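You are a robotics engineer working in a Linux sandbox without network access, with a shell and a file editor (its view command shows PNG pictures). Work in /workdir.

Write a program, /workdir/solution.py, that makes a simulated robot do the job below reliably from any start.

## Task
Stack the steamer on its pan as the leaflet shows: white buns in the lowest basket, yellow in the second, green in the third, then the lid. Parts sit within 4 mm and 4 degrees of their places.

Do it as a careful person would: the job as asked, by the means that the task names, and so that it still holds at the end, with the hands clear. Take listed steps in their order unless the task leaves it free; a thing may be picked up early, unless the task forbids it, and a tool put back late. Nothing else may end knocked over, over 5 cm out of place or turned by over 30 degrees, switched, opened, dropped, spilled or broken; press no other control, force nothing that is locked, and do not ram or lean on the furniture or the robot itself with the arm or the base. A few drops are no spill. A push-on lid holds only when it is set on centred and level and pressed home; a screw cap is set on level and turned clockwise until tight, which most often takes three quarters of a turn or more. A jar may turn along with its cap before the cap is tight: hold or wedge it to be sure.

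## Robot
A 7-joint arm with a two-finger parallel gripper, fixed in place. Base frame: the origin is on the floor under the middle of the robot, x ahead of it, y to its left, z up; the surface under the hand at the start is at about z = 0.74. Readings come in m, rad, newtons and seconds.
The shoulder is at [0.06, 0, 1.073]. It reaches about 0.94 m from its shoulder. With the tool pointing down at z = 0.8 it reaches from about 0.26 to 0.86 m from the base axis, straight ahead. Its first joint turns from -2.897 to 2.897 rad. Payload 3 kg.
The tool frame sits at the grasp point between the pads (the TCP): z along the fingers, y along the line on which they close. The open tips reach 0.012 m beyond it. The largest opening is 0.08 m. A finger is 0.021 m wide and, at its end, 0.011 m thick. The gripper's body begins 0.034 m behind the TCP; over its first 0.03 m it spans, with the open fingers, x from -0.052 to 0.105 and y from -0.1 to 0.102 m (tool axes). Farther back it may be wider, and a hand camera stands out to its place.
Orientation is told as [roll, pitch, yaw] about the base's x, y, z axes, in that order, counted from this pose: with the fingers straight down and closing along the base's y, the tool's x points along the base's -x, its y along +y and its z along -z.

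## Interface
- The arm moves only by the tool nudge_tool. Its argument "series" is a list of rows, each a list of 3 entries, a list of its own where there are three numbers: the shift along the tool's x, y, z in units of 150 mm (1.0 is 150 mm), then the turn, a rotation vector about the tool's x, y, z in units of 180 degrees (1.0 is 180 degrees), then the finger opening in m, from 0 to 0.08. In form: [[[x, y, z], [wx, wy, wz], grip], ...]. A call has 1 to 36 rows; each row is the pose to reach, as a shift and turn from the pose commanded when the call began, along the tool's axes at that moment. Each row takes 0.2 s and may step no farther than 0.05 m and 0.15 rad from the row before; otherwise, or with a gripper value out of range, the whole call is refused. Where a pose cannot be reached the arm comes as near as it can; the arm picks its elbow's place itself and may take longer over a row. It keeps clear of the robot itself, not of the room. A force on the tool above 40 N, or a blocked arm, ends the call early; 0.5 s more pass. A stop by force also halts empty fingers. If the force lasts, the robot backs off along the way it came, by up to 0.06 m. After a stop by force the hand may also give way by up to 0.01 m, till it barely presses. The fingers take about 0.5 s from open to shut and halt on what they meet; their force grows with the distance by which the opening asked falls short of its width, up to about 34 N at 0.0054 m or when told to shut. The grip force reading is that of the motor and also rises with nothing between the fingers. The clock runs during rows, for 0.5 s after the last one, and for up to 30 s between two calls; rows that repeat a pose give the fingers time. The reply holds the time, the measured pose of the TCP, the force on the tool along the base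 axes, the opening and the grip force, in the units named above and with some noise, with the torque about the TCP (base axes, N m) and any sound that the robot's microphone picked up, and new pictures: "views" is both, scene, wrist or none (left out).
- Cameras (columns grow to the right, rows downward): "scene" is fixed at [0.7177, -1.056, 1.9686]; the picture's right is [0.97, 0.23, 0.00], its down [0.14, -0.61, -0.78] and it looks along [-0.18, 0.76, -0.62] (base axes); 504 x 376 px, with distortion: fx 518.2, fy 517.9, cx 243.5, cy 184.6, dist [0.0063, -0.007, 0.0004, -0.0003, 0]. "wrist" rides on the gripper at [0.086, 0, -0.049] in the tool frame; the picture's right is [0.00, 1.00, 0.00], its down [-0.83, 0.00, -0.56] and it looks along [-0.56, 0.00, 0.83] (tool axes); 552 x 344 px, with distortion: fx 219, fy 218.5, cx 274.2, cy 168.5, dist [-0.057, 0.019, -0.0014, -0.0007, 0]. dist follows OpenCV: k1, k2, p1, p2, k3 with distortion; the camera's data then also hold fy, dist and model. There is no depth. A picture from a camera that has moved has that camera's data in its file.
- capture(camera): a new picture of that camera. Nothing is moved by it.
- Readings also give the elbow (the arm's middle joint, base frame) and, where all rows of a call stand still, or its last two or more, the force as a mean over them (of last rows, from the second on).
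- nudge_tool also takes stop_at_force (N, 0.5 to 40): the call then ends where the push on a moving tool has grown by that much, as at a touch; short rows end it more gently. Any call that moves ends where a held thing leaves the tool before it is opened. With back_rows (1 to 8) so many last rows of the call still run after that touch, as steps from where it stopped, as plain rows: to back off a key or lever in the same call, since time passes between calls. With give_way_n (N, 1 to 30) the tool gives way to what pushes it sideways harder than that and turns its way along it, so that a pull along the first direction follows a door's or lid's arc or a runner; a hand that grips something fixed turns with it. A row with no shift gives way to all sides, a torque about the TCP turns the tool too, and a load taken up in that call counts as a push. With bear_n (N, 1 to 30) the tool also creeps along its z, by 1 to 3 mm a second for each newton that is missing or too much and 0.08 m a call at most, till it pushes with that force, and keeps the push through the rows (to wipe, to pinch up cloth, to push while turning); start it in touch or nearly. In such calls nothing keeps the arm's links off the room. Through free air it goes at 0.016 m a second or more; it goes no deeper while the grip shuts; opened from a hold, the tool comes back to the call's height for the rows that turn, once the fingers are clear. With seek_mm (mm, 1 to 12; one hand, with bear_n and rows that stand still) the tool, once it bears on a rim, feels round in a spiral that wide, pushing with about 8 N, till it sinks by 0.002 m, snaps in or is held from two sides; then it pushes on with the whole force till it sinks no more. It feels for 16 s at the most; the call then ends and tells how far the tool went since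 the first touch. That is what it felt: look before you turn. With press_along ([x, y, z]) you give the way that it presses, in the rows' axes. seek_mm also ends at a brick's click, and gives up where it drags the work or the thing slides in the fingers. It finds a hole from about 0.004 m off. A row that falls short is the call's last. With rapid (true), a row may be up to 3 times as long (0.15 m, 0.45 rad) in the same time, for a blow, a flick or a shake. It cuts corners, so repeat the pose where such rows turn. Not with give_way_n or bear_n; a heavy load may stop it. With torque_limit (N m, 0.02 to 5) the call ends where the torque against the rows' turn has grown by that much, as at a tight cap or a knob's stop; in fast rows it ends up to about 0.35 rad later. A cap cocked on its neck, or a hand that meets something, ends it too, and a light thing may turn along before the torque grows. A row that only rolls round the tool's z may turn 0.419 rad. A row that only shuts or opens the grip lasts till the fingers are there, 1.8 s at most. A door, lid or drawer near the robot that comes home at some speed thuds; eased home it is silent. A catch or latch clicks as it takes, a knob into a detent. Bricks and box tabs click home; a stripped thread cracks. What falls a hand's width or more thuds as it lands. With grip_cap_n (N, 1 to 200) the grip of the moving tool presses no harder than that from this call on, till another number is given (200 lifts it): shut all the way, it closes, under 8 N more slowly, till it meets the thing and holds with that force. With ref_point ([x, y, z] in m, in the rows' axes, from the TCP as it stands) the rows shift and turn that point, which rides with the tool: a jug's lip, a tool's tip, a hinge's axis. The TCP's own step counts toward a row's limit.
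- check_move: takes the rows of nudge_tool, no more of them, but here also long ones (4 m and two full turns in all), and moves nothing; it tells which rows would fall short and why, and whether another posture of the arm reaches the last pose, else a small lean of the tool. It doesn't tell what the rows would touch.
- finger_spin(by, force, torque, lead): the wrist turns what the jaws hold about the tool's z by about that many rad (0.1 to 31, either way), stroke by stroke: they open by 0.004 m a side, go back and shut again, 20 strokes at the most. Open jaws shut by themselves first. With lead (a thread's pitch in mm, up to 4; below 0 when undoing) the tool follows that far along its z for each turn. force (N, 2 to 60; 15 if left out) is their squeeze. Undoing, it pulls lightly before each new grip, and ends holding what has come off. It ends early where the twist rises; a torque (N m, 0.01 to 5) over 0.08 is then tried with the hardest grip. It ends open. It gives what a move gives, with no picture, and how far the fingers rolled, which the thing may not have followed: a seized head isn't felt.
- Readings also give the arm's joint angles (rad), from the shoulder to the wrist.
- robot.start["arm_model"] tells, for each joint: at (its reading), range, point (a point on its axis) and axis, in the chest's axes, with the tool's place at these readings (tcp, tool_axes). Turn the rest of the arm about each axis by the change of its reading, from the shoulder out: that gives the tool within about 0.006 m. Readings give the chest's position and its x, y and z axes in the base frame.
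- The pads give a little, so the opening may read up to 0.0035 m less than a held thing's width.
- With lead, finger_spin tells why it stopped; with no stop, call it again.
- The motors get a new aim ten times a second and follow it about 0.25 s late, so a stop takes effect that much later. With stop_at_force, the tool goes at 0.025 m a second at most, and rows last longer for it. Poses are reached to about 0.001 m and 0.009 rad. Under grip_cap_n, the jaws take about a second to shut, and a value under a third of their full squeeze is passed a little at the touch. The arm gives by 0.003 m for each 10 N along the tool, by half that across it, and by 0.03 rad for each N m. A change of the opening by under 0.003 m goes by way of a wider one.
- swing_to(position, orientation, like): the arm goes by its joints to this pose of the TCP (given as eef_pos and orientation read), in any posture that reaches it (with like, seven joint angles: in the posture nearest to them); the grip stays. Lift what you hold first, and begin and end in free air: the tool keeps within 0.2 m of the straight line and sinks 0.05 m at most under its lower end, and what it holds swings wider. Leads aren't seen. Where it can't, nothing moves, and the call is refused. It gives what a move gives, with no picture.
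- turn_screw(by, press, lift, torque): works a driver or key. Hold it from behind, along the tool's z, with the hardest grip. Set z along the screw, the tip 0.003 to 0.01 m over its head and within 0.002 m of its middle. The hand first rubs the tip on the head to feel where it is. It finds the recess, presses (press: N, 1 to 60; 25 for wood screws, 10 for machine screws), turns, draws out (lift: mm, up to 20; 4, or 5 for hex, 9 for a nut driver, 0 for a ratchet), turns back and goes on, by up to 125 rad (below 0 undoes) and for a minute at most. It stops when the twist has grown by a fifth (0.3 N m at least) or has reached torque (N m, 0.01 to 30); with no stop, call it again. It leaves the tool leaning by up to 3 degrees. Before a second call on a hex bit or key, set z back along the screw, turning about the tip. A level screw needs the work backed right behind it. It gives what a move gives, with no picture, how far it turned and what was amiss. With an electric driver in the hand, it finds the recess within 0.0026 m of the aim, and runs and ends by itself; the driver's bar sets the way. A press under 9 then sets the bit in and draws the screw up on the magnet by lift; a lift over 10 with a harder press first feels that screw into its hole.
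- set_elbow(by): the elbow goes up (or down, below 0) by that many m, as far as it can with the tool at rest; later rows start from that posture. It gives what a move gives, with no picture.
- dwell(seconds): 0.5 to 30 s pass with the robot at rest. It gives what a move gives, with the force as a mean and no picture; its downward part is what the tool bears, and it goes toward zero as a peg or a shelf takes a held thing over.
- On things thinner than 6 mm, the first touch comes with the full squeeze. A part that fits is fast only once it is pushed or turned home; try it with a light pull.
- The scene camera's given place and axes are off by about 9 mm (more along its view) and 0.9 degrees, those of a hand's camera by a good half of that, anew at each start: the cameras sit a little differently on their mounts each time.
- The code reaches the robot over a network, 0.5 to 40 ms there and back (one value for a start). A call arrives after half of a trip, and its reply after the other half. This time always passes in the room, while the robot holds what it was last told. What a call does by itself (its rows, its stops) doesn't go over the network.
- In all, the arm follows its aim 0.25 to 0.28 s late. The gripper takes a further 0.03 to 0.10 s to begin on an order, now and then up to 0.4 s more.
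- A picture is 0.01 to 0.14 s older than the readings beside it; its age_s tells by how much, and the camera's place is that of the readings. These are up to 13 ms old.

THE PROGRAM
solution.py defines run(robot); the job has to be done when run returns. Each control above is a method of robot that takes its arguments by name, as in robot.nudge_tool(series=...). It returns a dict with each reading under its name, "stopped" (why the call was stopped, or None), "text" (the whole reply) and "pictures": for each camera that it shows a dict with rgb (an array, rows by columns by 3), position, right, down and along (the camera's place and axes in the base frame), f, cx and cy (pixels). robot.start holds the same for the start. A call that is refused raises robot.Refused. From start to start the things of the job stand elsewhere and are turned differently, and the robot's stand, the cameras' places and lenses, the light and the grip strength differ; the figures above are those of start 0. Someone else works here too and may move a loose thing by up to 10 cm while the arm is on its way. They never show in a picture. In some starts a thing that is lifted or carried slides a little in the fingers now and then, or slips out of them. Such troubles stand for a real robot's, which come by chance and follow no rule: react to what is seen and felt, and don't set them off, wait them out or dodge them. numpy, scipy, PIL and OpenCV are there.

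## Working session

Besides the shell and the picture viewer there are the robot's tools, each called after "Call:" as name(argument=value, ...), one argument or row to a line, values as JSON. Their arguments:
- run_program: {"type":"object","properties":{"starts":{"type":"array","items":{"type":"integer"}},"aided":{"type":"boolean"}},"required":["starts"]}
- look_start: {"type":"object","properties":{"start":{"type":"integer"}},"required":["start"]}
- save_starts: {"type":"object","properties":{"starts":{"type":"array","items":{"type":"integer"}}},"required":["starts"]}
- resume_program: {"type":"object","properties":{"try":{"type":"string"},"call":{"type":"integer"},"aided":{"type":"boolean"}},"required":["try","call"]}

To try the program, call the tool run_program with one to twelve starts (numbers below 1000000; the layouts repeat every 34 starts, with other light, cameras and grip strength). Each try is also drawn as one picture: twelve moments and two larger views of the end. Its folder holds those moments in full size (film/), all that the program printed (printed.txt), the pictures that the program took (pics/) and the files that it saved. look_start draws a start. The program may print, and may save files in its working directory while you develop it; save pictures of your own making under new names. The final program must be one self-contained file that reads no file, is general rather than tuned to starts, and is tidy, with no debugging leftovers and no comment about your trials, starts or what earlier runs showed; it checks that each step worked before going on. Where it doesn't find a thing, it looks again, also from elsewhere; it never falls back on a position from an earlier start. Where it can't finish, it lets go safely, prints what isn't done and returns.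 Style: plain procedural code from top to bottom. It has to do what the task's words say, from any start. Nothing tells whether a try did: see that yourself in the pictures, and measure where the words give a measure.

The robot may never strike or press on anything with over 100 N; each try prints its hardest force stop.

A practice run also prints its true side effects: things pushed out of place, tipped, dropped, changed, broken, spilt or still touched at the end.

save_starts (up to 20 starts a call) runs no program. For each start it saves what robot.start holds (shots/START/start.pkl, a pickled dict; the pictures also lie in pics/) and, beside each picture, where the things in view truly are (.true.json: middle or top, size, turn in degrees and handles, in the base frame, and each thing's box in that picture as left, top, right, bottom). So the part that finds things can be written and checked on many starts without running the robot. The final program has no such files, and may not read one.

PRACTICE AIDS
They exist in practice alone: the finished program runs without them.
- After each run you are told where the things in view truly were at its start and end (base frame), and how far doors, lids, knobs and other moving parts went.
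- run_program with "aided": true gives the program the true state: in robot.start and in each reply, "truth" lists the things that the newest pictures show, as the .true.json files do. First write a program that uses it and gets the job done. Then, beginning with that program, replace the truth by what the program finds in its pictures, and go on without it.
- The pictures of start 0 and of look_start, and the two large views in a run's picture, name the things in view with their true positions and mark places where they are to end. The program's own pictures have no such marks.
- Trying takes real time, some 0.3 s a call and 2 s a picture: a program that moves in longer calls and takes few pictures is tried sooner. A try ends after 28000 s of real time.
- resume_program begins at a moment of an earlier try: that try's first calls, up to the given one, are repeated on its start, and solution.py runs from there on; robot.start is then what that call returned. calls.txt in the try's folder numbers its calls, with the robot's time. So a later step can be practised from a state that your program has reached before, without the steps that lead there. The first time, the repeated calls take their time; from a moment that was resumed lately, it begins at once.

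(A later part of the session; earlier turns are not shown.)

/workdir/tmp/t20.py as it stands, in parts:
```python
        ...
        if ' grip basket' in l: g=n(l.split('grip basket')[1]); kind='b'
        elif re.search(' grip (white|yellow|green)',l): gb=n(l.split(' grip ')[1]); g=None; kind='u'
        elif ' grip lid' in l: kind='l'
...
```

View /workdir/runs/062_start294/film.png

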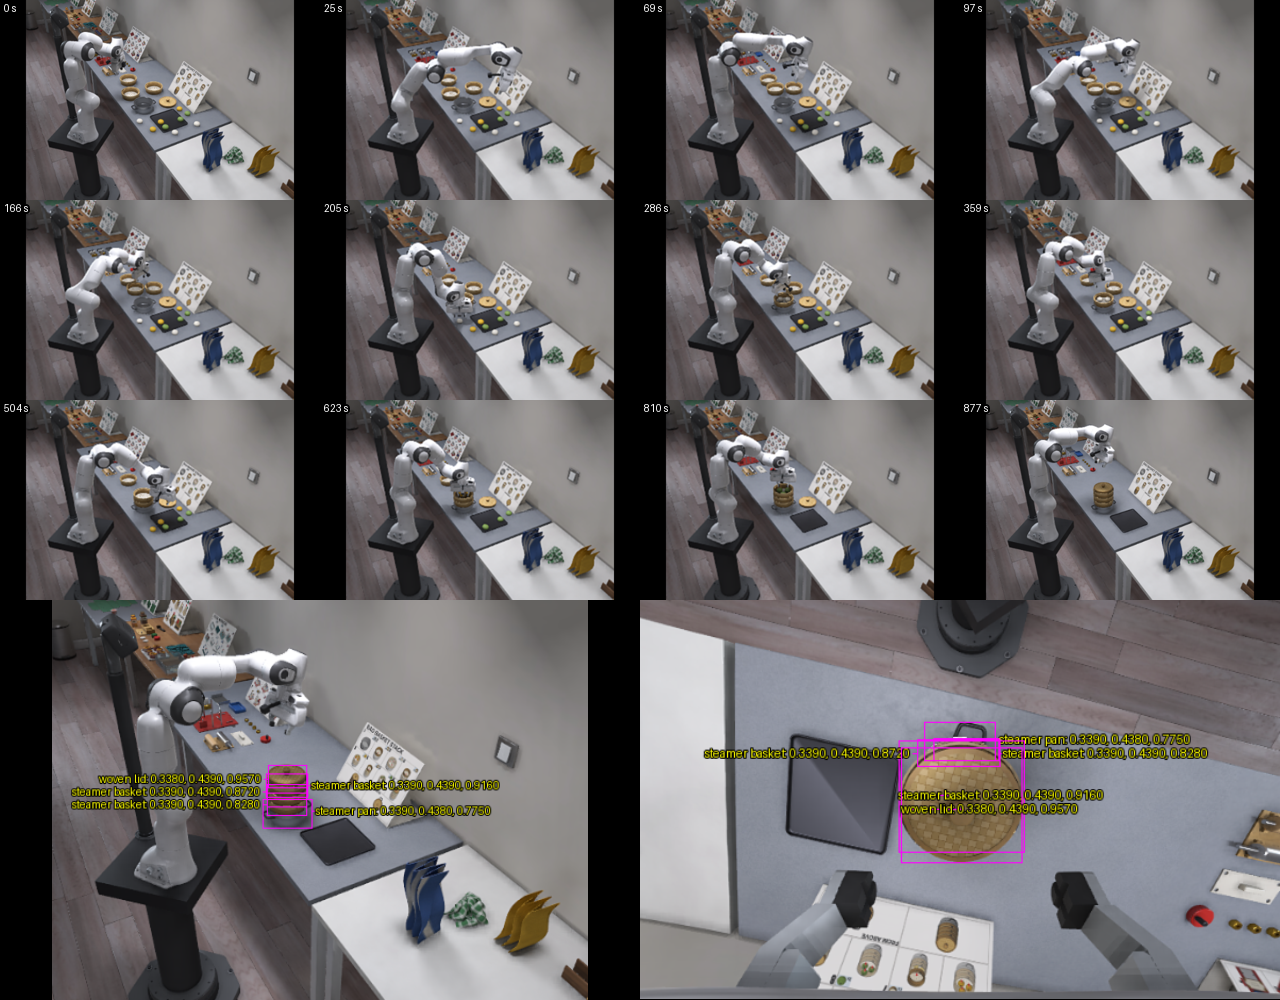

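Call:
run_program(
  starts=[298,299,300,301,302,303,304,305,306,307,308,309],
)

```text
start 298: the program ran to its end; ended at 732 s after 435 calls; force stops 0; side effects: none; picture: runs/063_start298/film.png
truly, at the start (base frame, m): steamer pan middle [0.238, 0.402, 0.775], turned 5.0 degrees; white bun middle [0.392, 0.418, 0.76], turned 67.0 degrees; white bun middle [0.547, 0.296, 0.756], turned -103.0 degrees; white bun middle [0.571, 0.664, 0.756], turned 101.0 degrees; steamer basket middle [-0.156, 0.576, 0.766], turned 37.0 degrees; yellow bun middle [0.387, 0.322, 0.756], turned 81.0 degrees; yellow bun middle [0.487, 0.415, 0.76], turned -59.0 degrees; yellow bun middle [0.465, 0.663, 0.756], turned 8.0 degrees; steamer basket middle [0.037, 0.608, 0.766], turned 81.0 degrees; green bun middle [0.64, 0.443, 0.756], turned -40.0 degrees; green bun middle [0.383, 0.671, 0.756], turned -74.0 degrees; green bun middle [0.465, 0.57, 0.76], turned 134.0 degrees; woven lid middle [0.229, 0.614, 0.763], turned 5.0 degrees; bun tray middle [0.465, 0.5, 0.746], turned 0.0 degrees
truly, at the end (base frame, m): steamer pan middle [0.238, 0.402, 0.775], turned 5.0 degrees; steamer basket middle [0.238, 0.402, 0.828], turned 4.0 degrees; steamer basket middle [0.238, 0.402, 0.916], turned 5.0 degrees; steamer basket middle [0.238, 0.402, 0.872], turned 4.0 degrees; woven lid middle [0.239, 0.401, 0.957], turned 5.0 degrees
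The steamer is stacked.

start 299: the program ran to its end; ended at 1096 s after 627 calls; force stops 0; side effects: none; picture: runs/063_start299/film.png
truly, at the start (base frame, m): steamer pan middle [0.23, 0.4, 0.775], turned 0.0 degrees; steamer basket middle [0.023, 0.378, 0.766], turned -3.0 degrees; white bun middle [0.453, 0.297, 0.756], turned 162.0 degrees; white bun middle [0.438, 0.525, 0.76], turned -11.0 degrees; white bun middle [0.627, 0.533, 0.756], turned 19.0 degrees; steamer basket middle [-0.268, 0.48, 0.766], turned 133.0 degrees; yellow bun middle [0.648, 0.416, 0.756], turned 116.0 degrees; yellow bun middle [0.569, 0.692, 0.756], turned 148.0 degrees; yellow bun middle [0.46, 0.674, 0.756], turned -43.0 degrees; steamer basket middle [0.038, 0.584, 0.766], turned 91.0 degrees; green bun middle [0.549, 0.363, 0.756], turned -94.0 degrees; green bun middle [0.369, 0.356, 0.756], turned 54.0 degrees; green bun middle [0.373, 0.671, 0.756], turned 86.0 degrees; woven lid middle [0.232, 0.625, 0.763], turned 6.0 degrees; bun tray middle [0.465, 0.5, 0.746], turned 0.0 degrees
truly, at the end (base frame, m): steamer pan middle [0.23, 0.4, 0.775], turned 0.0 degrees; steamer basket middle [0.23, 0.4, 0.828], turned 0.0 degrees; steamer basket middle [0.23, 0.4, 0.916], turned 0.0 degrees; steamer basket middle [0.229, 0.4, 0.872], turned 0.0 degrees; woven lid middle [0.23, 0.4, 0.957], turned 0.0 degrees
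Looking again: the basket is not where it was.
Looking again: the white bun slipped out.
Looking again: the yellow bun slipped out.
Looking again: the yellow bun slipped out.
The steamer is stacked.

start 300: the program ran to its end; ended at 742 s after 419 calls; force stops 0; side effects: none; picture: runs/063_start300/film.png
truly, at the start (base frame, m): steamer pan middle [0.35, 0.447, 0.775], turned -44.0 degrees; steamer basket middle [0.169, 0.553, 0.766], turned -48.0 degrees; white bun middle [0.437, 0.225, 0.756], turned 75.0 degrees; white bun middle [0.719, 0.234, 0.756], turned 108.0 degrees; white bun middle [0.642, 0.509, 0.756], turned 118.0 degrees; steamer basket middle [0.037, 0.799, 0.766], turned 29.0 degrees; yellow bun middle [0.566, 0.098, 0.756], turned 90.0 degrees; yellow bun middle [0.631, 0.347, 0.76], turned -29.0 degrees; yellow bun middle [0.591, 0.416, 0.76], turned -171.0 degrees; steamer basket middle [0.28, 0.715, 0.766], turned 45.0 degrees; green bun middle [0.535, 0.279, 0.76], turned -98.0 degrees; green bun middle [0.385, 0.283, 0.756], turned -141.0 degrees; green bun middle [0.751, 0.406, 0.756], turned 167.0 degrees; woven lid middle [0.498, 0.591, 0.763], turned -47.0 degrees
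truly, at the end (base frame, m): steamer pan middle [0.35, 0.447, 0.775], turned -44.0 degrees; steamer basket middle [0.35, 0.448, 0.828], turned -44.0 degrees; steamer basket middle [0.35, 0.449, 0.916], turned -44.0 degrees; steamer basket middle [0.35, 0.448, 0.872], turned -44.0 degrees; woven lid middle [0.349, 0.447, 0.957], turned -44.0 degrees
The steamer is stacked.

start 301: the program ran to its end; ended at 1001 s after 563 calls; force stops 0; side effects: none; picture: runs/063_start301/film.png
truly, at the start (base frame, m): steamer pan middle [0.28, 0.425, 0.775], turned -45.0 degrees; steamer basket middle [0.111, 0.529, 0.766], turned -39.0 degrees; white bun middle [0.422, 0.164, 0.756], turned -1.0 degrees; white bun middle [0.37, 0.238, 0.756], turned -113.0 degrees; white bun middle [0.568, 0.377, 0.76], turned -171.0 degrees; steamer basket middle [0.102, 0.851, 0.766], turned -36.0 degrees; yellow bun middle [0.448, 0.301, 0.76], turned 144.0 degrees; yellow bun middle [0.516, 0.124, 0.756], turned 34.0 degrees; yellow bun middle [0.62, 0.201, 0.756], turned 151.0 degrees; steamer basket middle [0.25, 0.698, 0.766], turned 60.0 degrees; green bun middle [0.506, 0.244, 0.76], turned -11.0 degrees; green bun middle [0.49, 0.443, 0.76], turned -21.0 degrees; green bun middle [0.601, 0.472, 0.756], turned -53.0 degrees; woven lid middle [0.428, 0.584, 0.763], turned -55.0 degrees; bun tray middle [0.506, 0.343, 0.746], turned -45.0 degrees; leaflet middle [0.525, 0.775, 0.873], turned -46.0 degrees
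truly, at the end (base frame, m): steamer pan middle [0.28, 0.425, 0.775], turned -45.0 degrees; steamer basket middle [0.28, 0.425, 0.828], turned -45.0 degrees; steamer basket middle [0.28, 0.425, 0.916], turned -45.0 degrees; steamer basket middle [0.281, 0.426, 0.872], turned -45.0 degrees; woven lid middle [0.28, 0.425, 0.957], turned -45.0 degrees
truly, parts that move: light switch rocker turns from -7 (shut) to 7 (open) degrees: -7 at the start, -7 to -7 on the way, -7 at the end
Looking again: the yellow bun slipped out.
Looking again: the yellow bun may have rolled.
Looking again: the basket slipped out.
The steamer is stacked.

start 302: the program ran to its end; ended at 750 s after 425 calls; force stops 0; side effects: none; picture: runs/063_start302/film.png
truly, at the start (base frame, m): steamer pan middle [0.419, 0.36, 0.775], turned -43.0 degrees; steamer basket middle [0.259, 0.488, 0.766], turned -51.0 degrees; white bun middle [0.588, 0.213, 0.76], turned 118.0 degrees; white bun middle [0.675, 0.2, 0.76], turned -51.0 degrees; white bun middle [0.738, 0.402, 0.756], turned 18.0 degrees; steamer basket middle [0.138, 0.708, 0.766], turned 63.0 degrees; yellow bun middle [0.449, 0.188, 0.756], turned -149.0 degrees; yellow bun middle [0.806, 0.186, 0.756], turned 38.0 degrees; yellow bun middle [0.647, 0.371, 0.76], turned 72.0 degrees; steamer basket middle [0.384, 0.65, 0.766], turned 51.0 degrees; green bun middle [0.522, 0.144, 0.756], turned -78.0 degrees; green bun middle [0.598, 0.322, 0.76], turned 39.0 degrees; green bun middle [0.807, 0.306, 0.756], turned -121.0 degrees; woven lid middle [0.566, 0.511, 0.763], turned -40.0 degrees; bun tray middle [0.647, 0.272, 0.746], turned -45.0 degrees
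truly, at the end (base frame, m): steamer pan middle [0.419, 0.36, 0.775], turned -43.0 degrees; steamer basket middle [0.42, 0.36, 0.828], turned -43.0 degrees; steamer basket middle [0.419, 0.36, 0.916], turned -43.0 degrees; steamer basket middle [0.419, 0.36, 0.872], turned -43.0 degrees; woven lid middle [0.419, 0.359, 0.957], turned -43.0 degrees
The steamer is stacked.

start 303: the program ran to its end; ended at 845 s after 495 calls; force stops 0; side effects: none; picture: runs/063_start303/film.png
truly, at the start (base frame, m): steamer pan middle [0.552, 0.085, 0.775], turned -45.0 degrees; steamer basket middle [0.396, 0.199, 0.766], turned -49.0 degrees; white bun middle [0.676, -0.018, 0.76], turned 158.0 degrees; white bun middle [0.803, 0.016, 0.76], turned 16.0 degrees; white bun middle [0.911, 0.111, 0.756], turned 61.0 degrees; steamer basket middle [0.305, 0.466, 0.766], turned 151.0 degrees; yellow bun middle [0.705, -0.166, 0.756], turned 101.0 degrees; yellow bun middle [0.937, -0.116, 0.756], turned -63.0 degrees; yellow bun middle [0.893, 0.001, 0.76], turned -42.0 degrees; steamer basket middle [0.56, 0.365, 0.766], turned 37.0 degrees; green bun middle [0.809, -0.239, 0.756], turned 79.0 degrees; green bun middle [0.601, -0.079, 0.756], turned 10.0 degrees; green bun middle [0.826, 0.177, 0.756], turned -173.0 degrees; woven lid middle [0.706, 0.237, 0.763], turned -45.0 degrees; bun tray middle [0.788, -0.011, 0.746], turned -45.0 degrees
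truly, at the end (base frame, m): steamer pan middle [0.552, 0.085, 0.775], turned -45.0 degrees; steamer basket middle [0.551, 0.086, 0.828], turned -45.0 degrees; steamer basket middle [0.551, 0.085, 0.916], turned 135.0 degrees; steamer basket middle [0.552, 0.086, 0.872], turned -45.0 degrees; woven lid middle [0.552, 0.085, 0.957], turned -45.0 degrees
The steamer is stacked.

start 304: the program ran to its end; ended at 838 s after 486 calls; force stops 0; side effects: none; picture: runs/063_start304/film.png
truly, at the start (base frame, m): steamer pan middle [0.235, 0.401, 0.775], turned -180.0 degrees; steamer basket middle [0.044, 0.348, 0.766], turned 1.0 degrees; white bun middle [0.395, 0.43, 0.76], turned 0.0 degrees; white bun middle [0.489, 0.483, 0.76], turned -137.0 degrees; white bun middle [0.647, 0.634, 0.756], turned -114.0 degrees; steamer basket middle [-0.178, 0.475, 0.766], turned 14.0 degrees; yellow bun middle [0.509, 0.34, 0.756], turned 88.0 degrees; yellow bun middle [0.36, 0.3, 0.756], turned -95.0 degrees; yellow bun middle [0.382, 0.661, 0.756], turned -76.0 degrees; steamer basket middle [0.034, 0.553, 0.766], turned 87.0 degrees; green bun middle [0.635, 0.303, 0.756], turned -102.0 degrees; green bun middle [0.382, 0.508, 0.76], turned 111.0 degrees; green bun middle [0.489, 0.71, 0.756], turned -61.0 degrees; woven lid middle [0.229, 0.615, 0.763], turned -6.0 degrees; bun tray middle [0.465, 0.5, 0.746], turned 0.0 degrees
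truly, at the end (base frame, m): steamer pan middle [0.235, 0.401, 0.775], turned -180.0 degrees; steamer basket middle [0.236, 0.401, 0.828], turned 0.0 degrees; steamer basket middle [0.236, 0.401, 0.916], turned 0.0 degrees; steamer basket middle [0.236, 0.401, 0.872], turned 0.0 degrees; woven lid middle [0.236, 0.401, 0.957], turned 0.0 degrees
Looking again: the yellow bun was not between the fingers.
The steamer is stacked.

start 305: the program ran to its end; ended at 901 s after 507 calls; force stops 0; side effects: none; picture: runs/063_start305/film.png
truly, at the start (base frame, m): steamer pan middle [0.342, 0.414, 0.775], turned -48.0 degrees; steamer basket middle [0.178, 0.553, 0.766], turned -53.0 degrees; white bun middle [0.477, 0.343, 0.76], turned -45.0 degrees; white bun middle [0.629, 0.282, 0.76], turned -127.0 degrees; white bun middle [0.672, 0.471, 0.756], turned -46.0 degrees; steamer basket middle [0.084, 0.803, 0.766], turned 134.0 degrees; yellow bun middle [0.527, 0.293, 0.76], turned -28.0 degrees; yellow bun middle [0.389, 0.257, 0.756], turned -49.0 degrees; yellow bun middle [0.622, 0.555, 0.756], turned 39.0 degrees; steamer basket middle [0.33, 0.737, 0.766], turned 29.0 degrees; green bun middle [0.47, 0.204, 0.756], turned -131.0 degrees; green bun middle [0.784, 0.423, 0.756], turned -88.0 degrees; green bun middle [0.559, 0.411, 0.76], turned -166.0 degrees; woven lid middle [0.476, 0.576, 0.763], turned -47.0 degrees; bun tray middle [0.576, 0.343, 0.746], turned -45.0 degrees
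truly, at the end (base frame, m): steamer pan middle [0.342, 0.414, 0.775], turned -48.0 degrees; steamer basket middle [0.342, 0.414, 0.828], turned -47.0 degrees; steamer basket middle [0.341, 0.413, 0.916], turned 132.0 degrees; steamer basket middle [0.341, 0.414, 0.872], turned -47.0 degrees; woven lid middle [0.341, 0.413, 0.957], turned -47.0 degrees
Looking again: the basket slipped out.
Looking again: the basket slipped out.
The steamer is stacked.

start 306: the program ran to its end; ended at 700 s after 409 calls; force stops 0; side effects: none; picture: runs/063_start306/film.png
truly, at the start (base frame, m): steamer pan middle [0.269, 0.346, 0.775], turned -43.0 degrees; steamer basket middle [0.116, 0.466, 0.766], turned -42.0 degrees; white bun middle [0.324, 0.183, 0.756], turned -174.0 degrees; white bun middle [0.506, 0.272, 0.76], turned 5.0 degrees; white bun middle [0.719, 0.27, 0.756], turned 92.0 degrees; steamer basket middle [0.036, 0.808, 0.766], turned 87.0 degrees; yellow bun middle [0.456, 0.223, 0.76], turned -28.0 degrees; yellow bun middle [0.595, 0.245, 0.76], turned 63.0 degrees; yellow bun middle [0.506, 0.371, 0.76], turned 72.0 degrees; steamer basket middle [0.235, 0.651, 0.766], turned 57.0 degrees; green bun middle [0.541, 0.075, 0.756], turned -87.0 degrees; green bun middle [0.574, 0.435, 0.756], turned 57.0 degrees; green bun middle [0.656, 0.359, 0.756], turned -66.0 degrees; woven lid middle [0.447, 0.506, 0.763], turned -44.0 degrees; bun tray middle [0.506, 0.272, 0.746], turned -45.0 degrees
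truly, at the end (base frame, m): steamer pan middle [0.269, 0.346, 0.775], turned -43.0 degrees; steamer basket middle [0.268, 0.347, 0.828], turned -44.0 degrees; steamer basket middle [0.269, 0.347, 0.916], turned 137.0 degrees; steamer basket middle [0.269, 0.347, 0.872], turned -43.0 degrees; woven lid middle [0.269, 0.347, 0.957], turned -43.0 degrees
truly, parts that move: light switch rocker turns from -7 (shut) to 7 (open) degrees: -7 at the start, -7 to -7 on the way, -7 at the end
The steamer is stacked.

start 307: the program ran to its end; ended at 871 s after 496 calls; force stops 0; side effects: none; picture: runs/063_start307/film.png
truly, at the start (base frame, m): steamer pan middle [0.379, -0.245, 0.775], turned -95.0 degrees; steamer basket middle [0.425, -0.037, 0.766], turned -85.0 degrees; white bun middle [0.343, -0.398, 0.756], turned 121.0 degrees; white bun middle [0.582, -0.429, 0.76], turned -156.0 degrees; white bun middle [0.644, -0.632, 0.756], turned -87.0 degrees; steamer basket middle [0.481, 0.218, 0.766], turned -132.0 degrees; yellow bun middle [0.43, -0.465, 0.76], turned -73.0 degrees; yellow bun middle [0.326, -0.618, 0.756], turned -60.0 degrees; yellow bun middle [0.69, -0.529, 0.756], turned 85.0 degrees; steamer basket middle [0.618, -0.027, 0.766], turned 93.0 degrees; green bun middle [0.339, -0.526, 0.756], turned -105.0 degrees; green bun middle [0.45, -0.386, 0.76], turned -96.0 degrees; green bun middle [0.667, -0.372, 0.756], turned -123.0 degrees; woven lid middle [0.611, -0.243, 0.763], turned -89.0 degrees; bun tray middle [0.5, -0.465, 0.746], turned -90.0 degrees
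truly, at the end (base frame, m): steamer pan middle [0.379, -0.245, 0.775], turned -95.0 degrees; steamer basket middle [0.379, -0.244, 0.828], turned -95.0 degrees; steamer basket middle [0.379, -0.245, 0.916], turned 85.0 degrees; steamer basket middle [0.379, -0.245, 0.872], turned 85.0 degrees; woven lid middle [0.379, -0.245, 0.957], turned -95.0 degrees
Looking again: the white bun was not between the fingers.
The steamer is stacked.

start 308: the program ran to its end; ended at 915 s after 527 calls; force stops 0; side effects: none; picture: runs/063_start308/film.png
truly, at the start (base frame, m): steamer pan middle [0.293, 0.384, 0.775], turned -1.0 degrees; steamer basket middle [0.081, 0.374, 0.766], turned -11.0 degrees; white bun middle [0.429, 0.329, 0.756], turned 117.0 degrees; white bun middle [0.53, 0.331, 0.756], turned 174.0 degrees; white bun middle [0.585, 0.57, 0.76], turned 100.0 degrees; steamer basket middle [-0.213, 0.43, 0.766], turned -86.0 degrees; yellow bun middle [0.6, 0.418, 0.76], turned 50.0 degrees; yellow bun middle [0.685, 0.537, 0.756], turned -59.0 degrees; yellow bun middle [0.489, 0.573, 0.76], turned 148.0 degrees; steamer basket middle [0.082, 0.585, 0.766], turned 83.0 degrees; green bun middle [0.625, 0.318, 0.756], turned 178.0 degrees; green bun middle [0.504, 0.432, 0.76], turned -92.0 degrees; green bun middle [0.451, 0.668, 0.756], turned 51.0 degrees; woven lid middle [0.301, 0.601, 0.763], turned -8.0 degrees; bun tray middle [0.515, 0.5, 0.746], turned 0.0 degrees
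truly, at the end (base frame, m): steamer pan middle [0.293, 0.384, 0.775], turned -1.0 degrees; steamer basket middle [0.292, 0.384, 0.828], turned -2.0 degrees; steamer basket middle [0.293, 0.384, 0.916], turned 178.0 degrees; steamer basket middle [0.292, 0.384, 0.872], turned -2.0 degrees; woven lid middle [0.292, 0.384, 0.957], turned -2.0 degrees
Looking again: the basket slipped out.
Looking again: the yellow bun slipped out.
The steamer is stacked.

start 309: the program ran to its end; ended at 818 s after 450 calls; force stops 0; side effects: none; picture: runs/063_start309/film.png
truly, at the start (base frame, m): steamer pan middle [0.41, 0.297, 0.775], turned -45.0 degrees; steamer basket middle [0.233, 0.402, 0.766], turned -124.0 degrees; white bun middle [0.513, 0.067, 0.756], turned 82.0 degrees; white bun middle [0.815, 0.135, 0.756], turned 51.0 degrees; white bun middle [0.856, 0.251, 0.756], turned 141.0 degrees; steamer basket middle [0.189, 0.684, 0.766], turned 146.0 degrees; yellow bun middle [0.639, -0.012, 0.756], turned -33.0 degrees; yellow bun middle [0.718, 0.199, 0.76], turned -72.0 degrees; yellow bun middle [0.711, 0.372, 0.756], turned -31.0 degrees; steamer basket middle [0.389, 0.551, 0.766], turned 51.0 degrees; green bun middle [0.457, 0.14, 0.756], turned -5.0 degrees; green bun middle [0.619, 0.194, 0.76], turned -143.0 degrees; green bun middle [0.676, 0.288, 0.76], turned -159.0 degrees; woven lid middle [0.569, 0.433, 0.763], turned -35.0 degrees
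truly, at the end (base frame, m): steamer pan middle [0.41, 0.297, 0.775], turned -45.0 degrees; steamer basket middle [0.41, 0.297, 0.828], turned 135.0 degrees; steamer basket middle [0.41, 0.298, 0.916], turned 135.0 degrees; steamer basket middle [0.41, 0.297, 0.872], turned -45.0 degrees; woven lid middle [0.411, 0.298, 0.957], turned -45.0 degrees
Looking again: the white bun is not where it was.
The steamer is stacked.
```

```bash
cd /workdir; cmp solution.py tmp/final_062.py && echo same; timeout 550 python3 tmp/verify.py 063 298:0.238,0.402,5 299:0.23,0.4,0 300:0.35,0.447,-44 301:0.28,0.425,-45 302:0.419,0.36,-43 303:0.552,0.085,-45 304:0.235,0.401,-180 305:0.342,0.414,-48 306:0.269,0.346,-43 307:0.379,-0.245,-95 308:0.293,0.384,-1 309:0.41,0.297,-45 2>&1 | cut -c1-200 | head -20; cat runs/06[23]_start*/printed.txt | sed -E 's/(white|yellow|green) //' | sort | uniq -c; grep -l "slipped" runs/06[23]_start*/printed.txt | wc -l
```

```text
same
298 -12.4 w 0.7 0.3 0.9 | y 0.5 0.5 0.4 | g 0.7 0.3 0.5
299 -4.9 w 0.3 0.6 0.9 | y 0.4 0.7 0.5 | g 0.7 0.3 0.7
300 4.6 w 0.7 1.5 1.0 | y 0.0 0.4 0.6 | g 0.9 1.6 0.7
301 -5.8 w 0.8 0.8 1.4 | y 0.2 1.5 0.9 | g 1.1 0.7 0.3
302 7.4 w 0.2 0.7 0.3 | y 0.6 0.7 0.2 | g 0.8 0.7 0.3
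303 3.5 w 1.3 1.1 2.0 | y 0.1 0.6 0.4 | g 0.5 1.0 0.5
304 3.8 w 0.2 0.3 1.2 | y 0.5 1.1 0.5 | g 0.8 0.9 0.3
305 -5.1 w 2.7 0.6 0.3 | y 1.3 0.1 0.3 | g 0.6 0.4 1.0
306 7.9 w 1.0 0.8 0.6 | y 0.6 0.1 0.2 | g 0.4 0.3 0.3
307 -0.6 w 1.9 0.8 0.9 | y 0.9 1.1 1.2 | g 0.9 0.8 0.2
308 0.5 w 0.9 0.6 0.7 | y 0.5 1.0 0.7 | g 1.1 0.8 0.1
309 -4.2 w 0.4 1.2 1.4 | y 1.6 0.8 0.6 | g 0.9 0.7 0.8
      2 Looking again: the basket is not where it was.
      4 Looking again: the basket slipped out.
      5 Looking again: the bun is not where it was.
      1 Looking again: the bun may have rolled.
      7 Looking again: the bun slipped out.
      3 Looking again: the bun was not between the fingers.
      1 Looking again: the lid is not where it was.
     24 The steamer is stacked.
6
```

View /workdir/tmp/a.png

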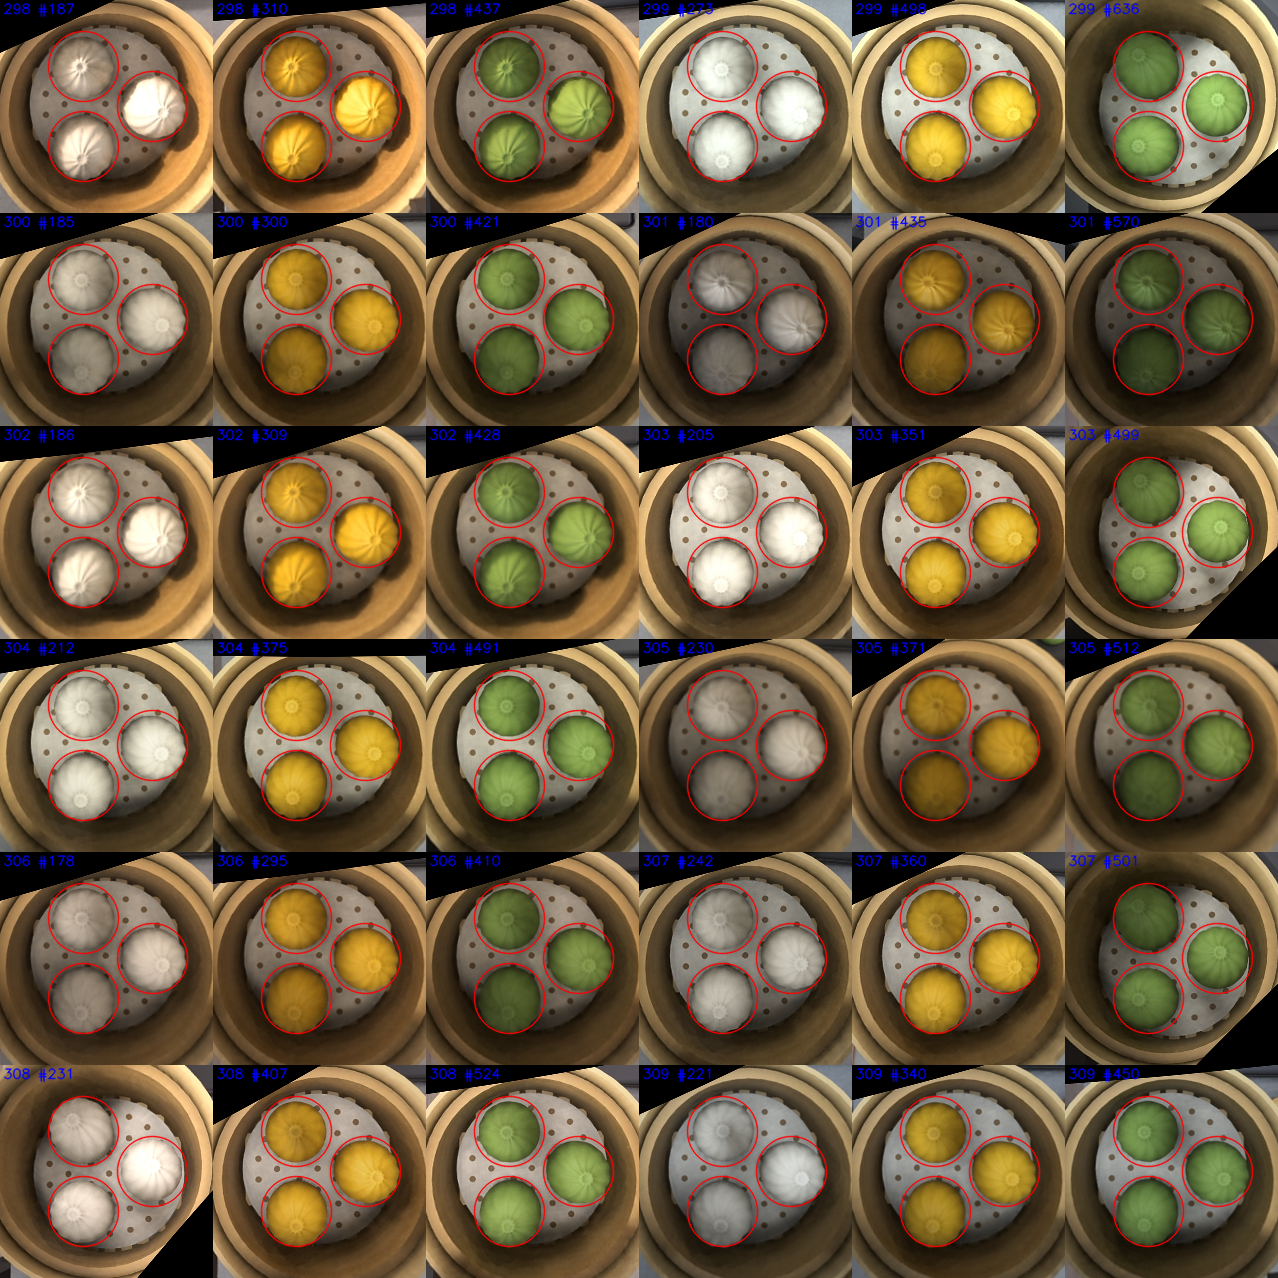

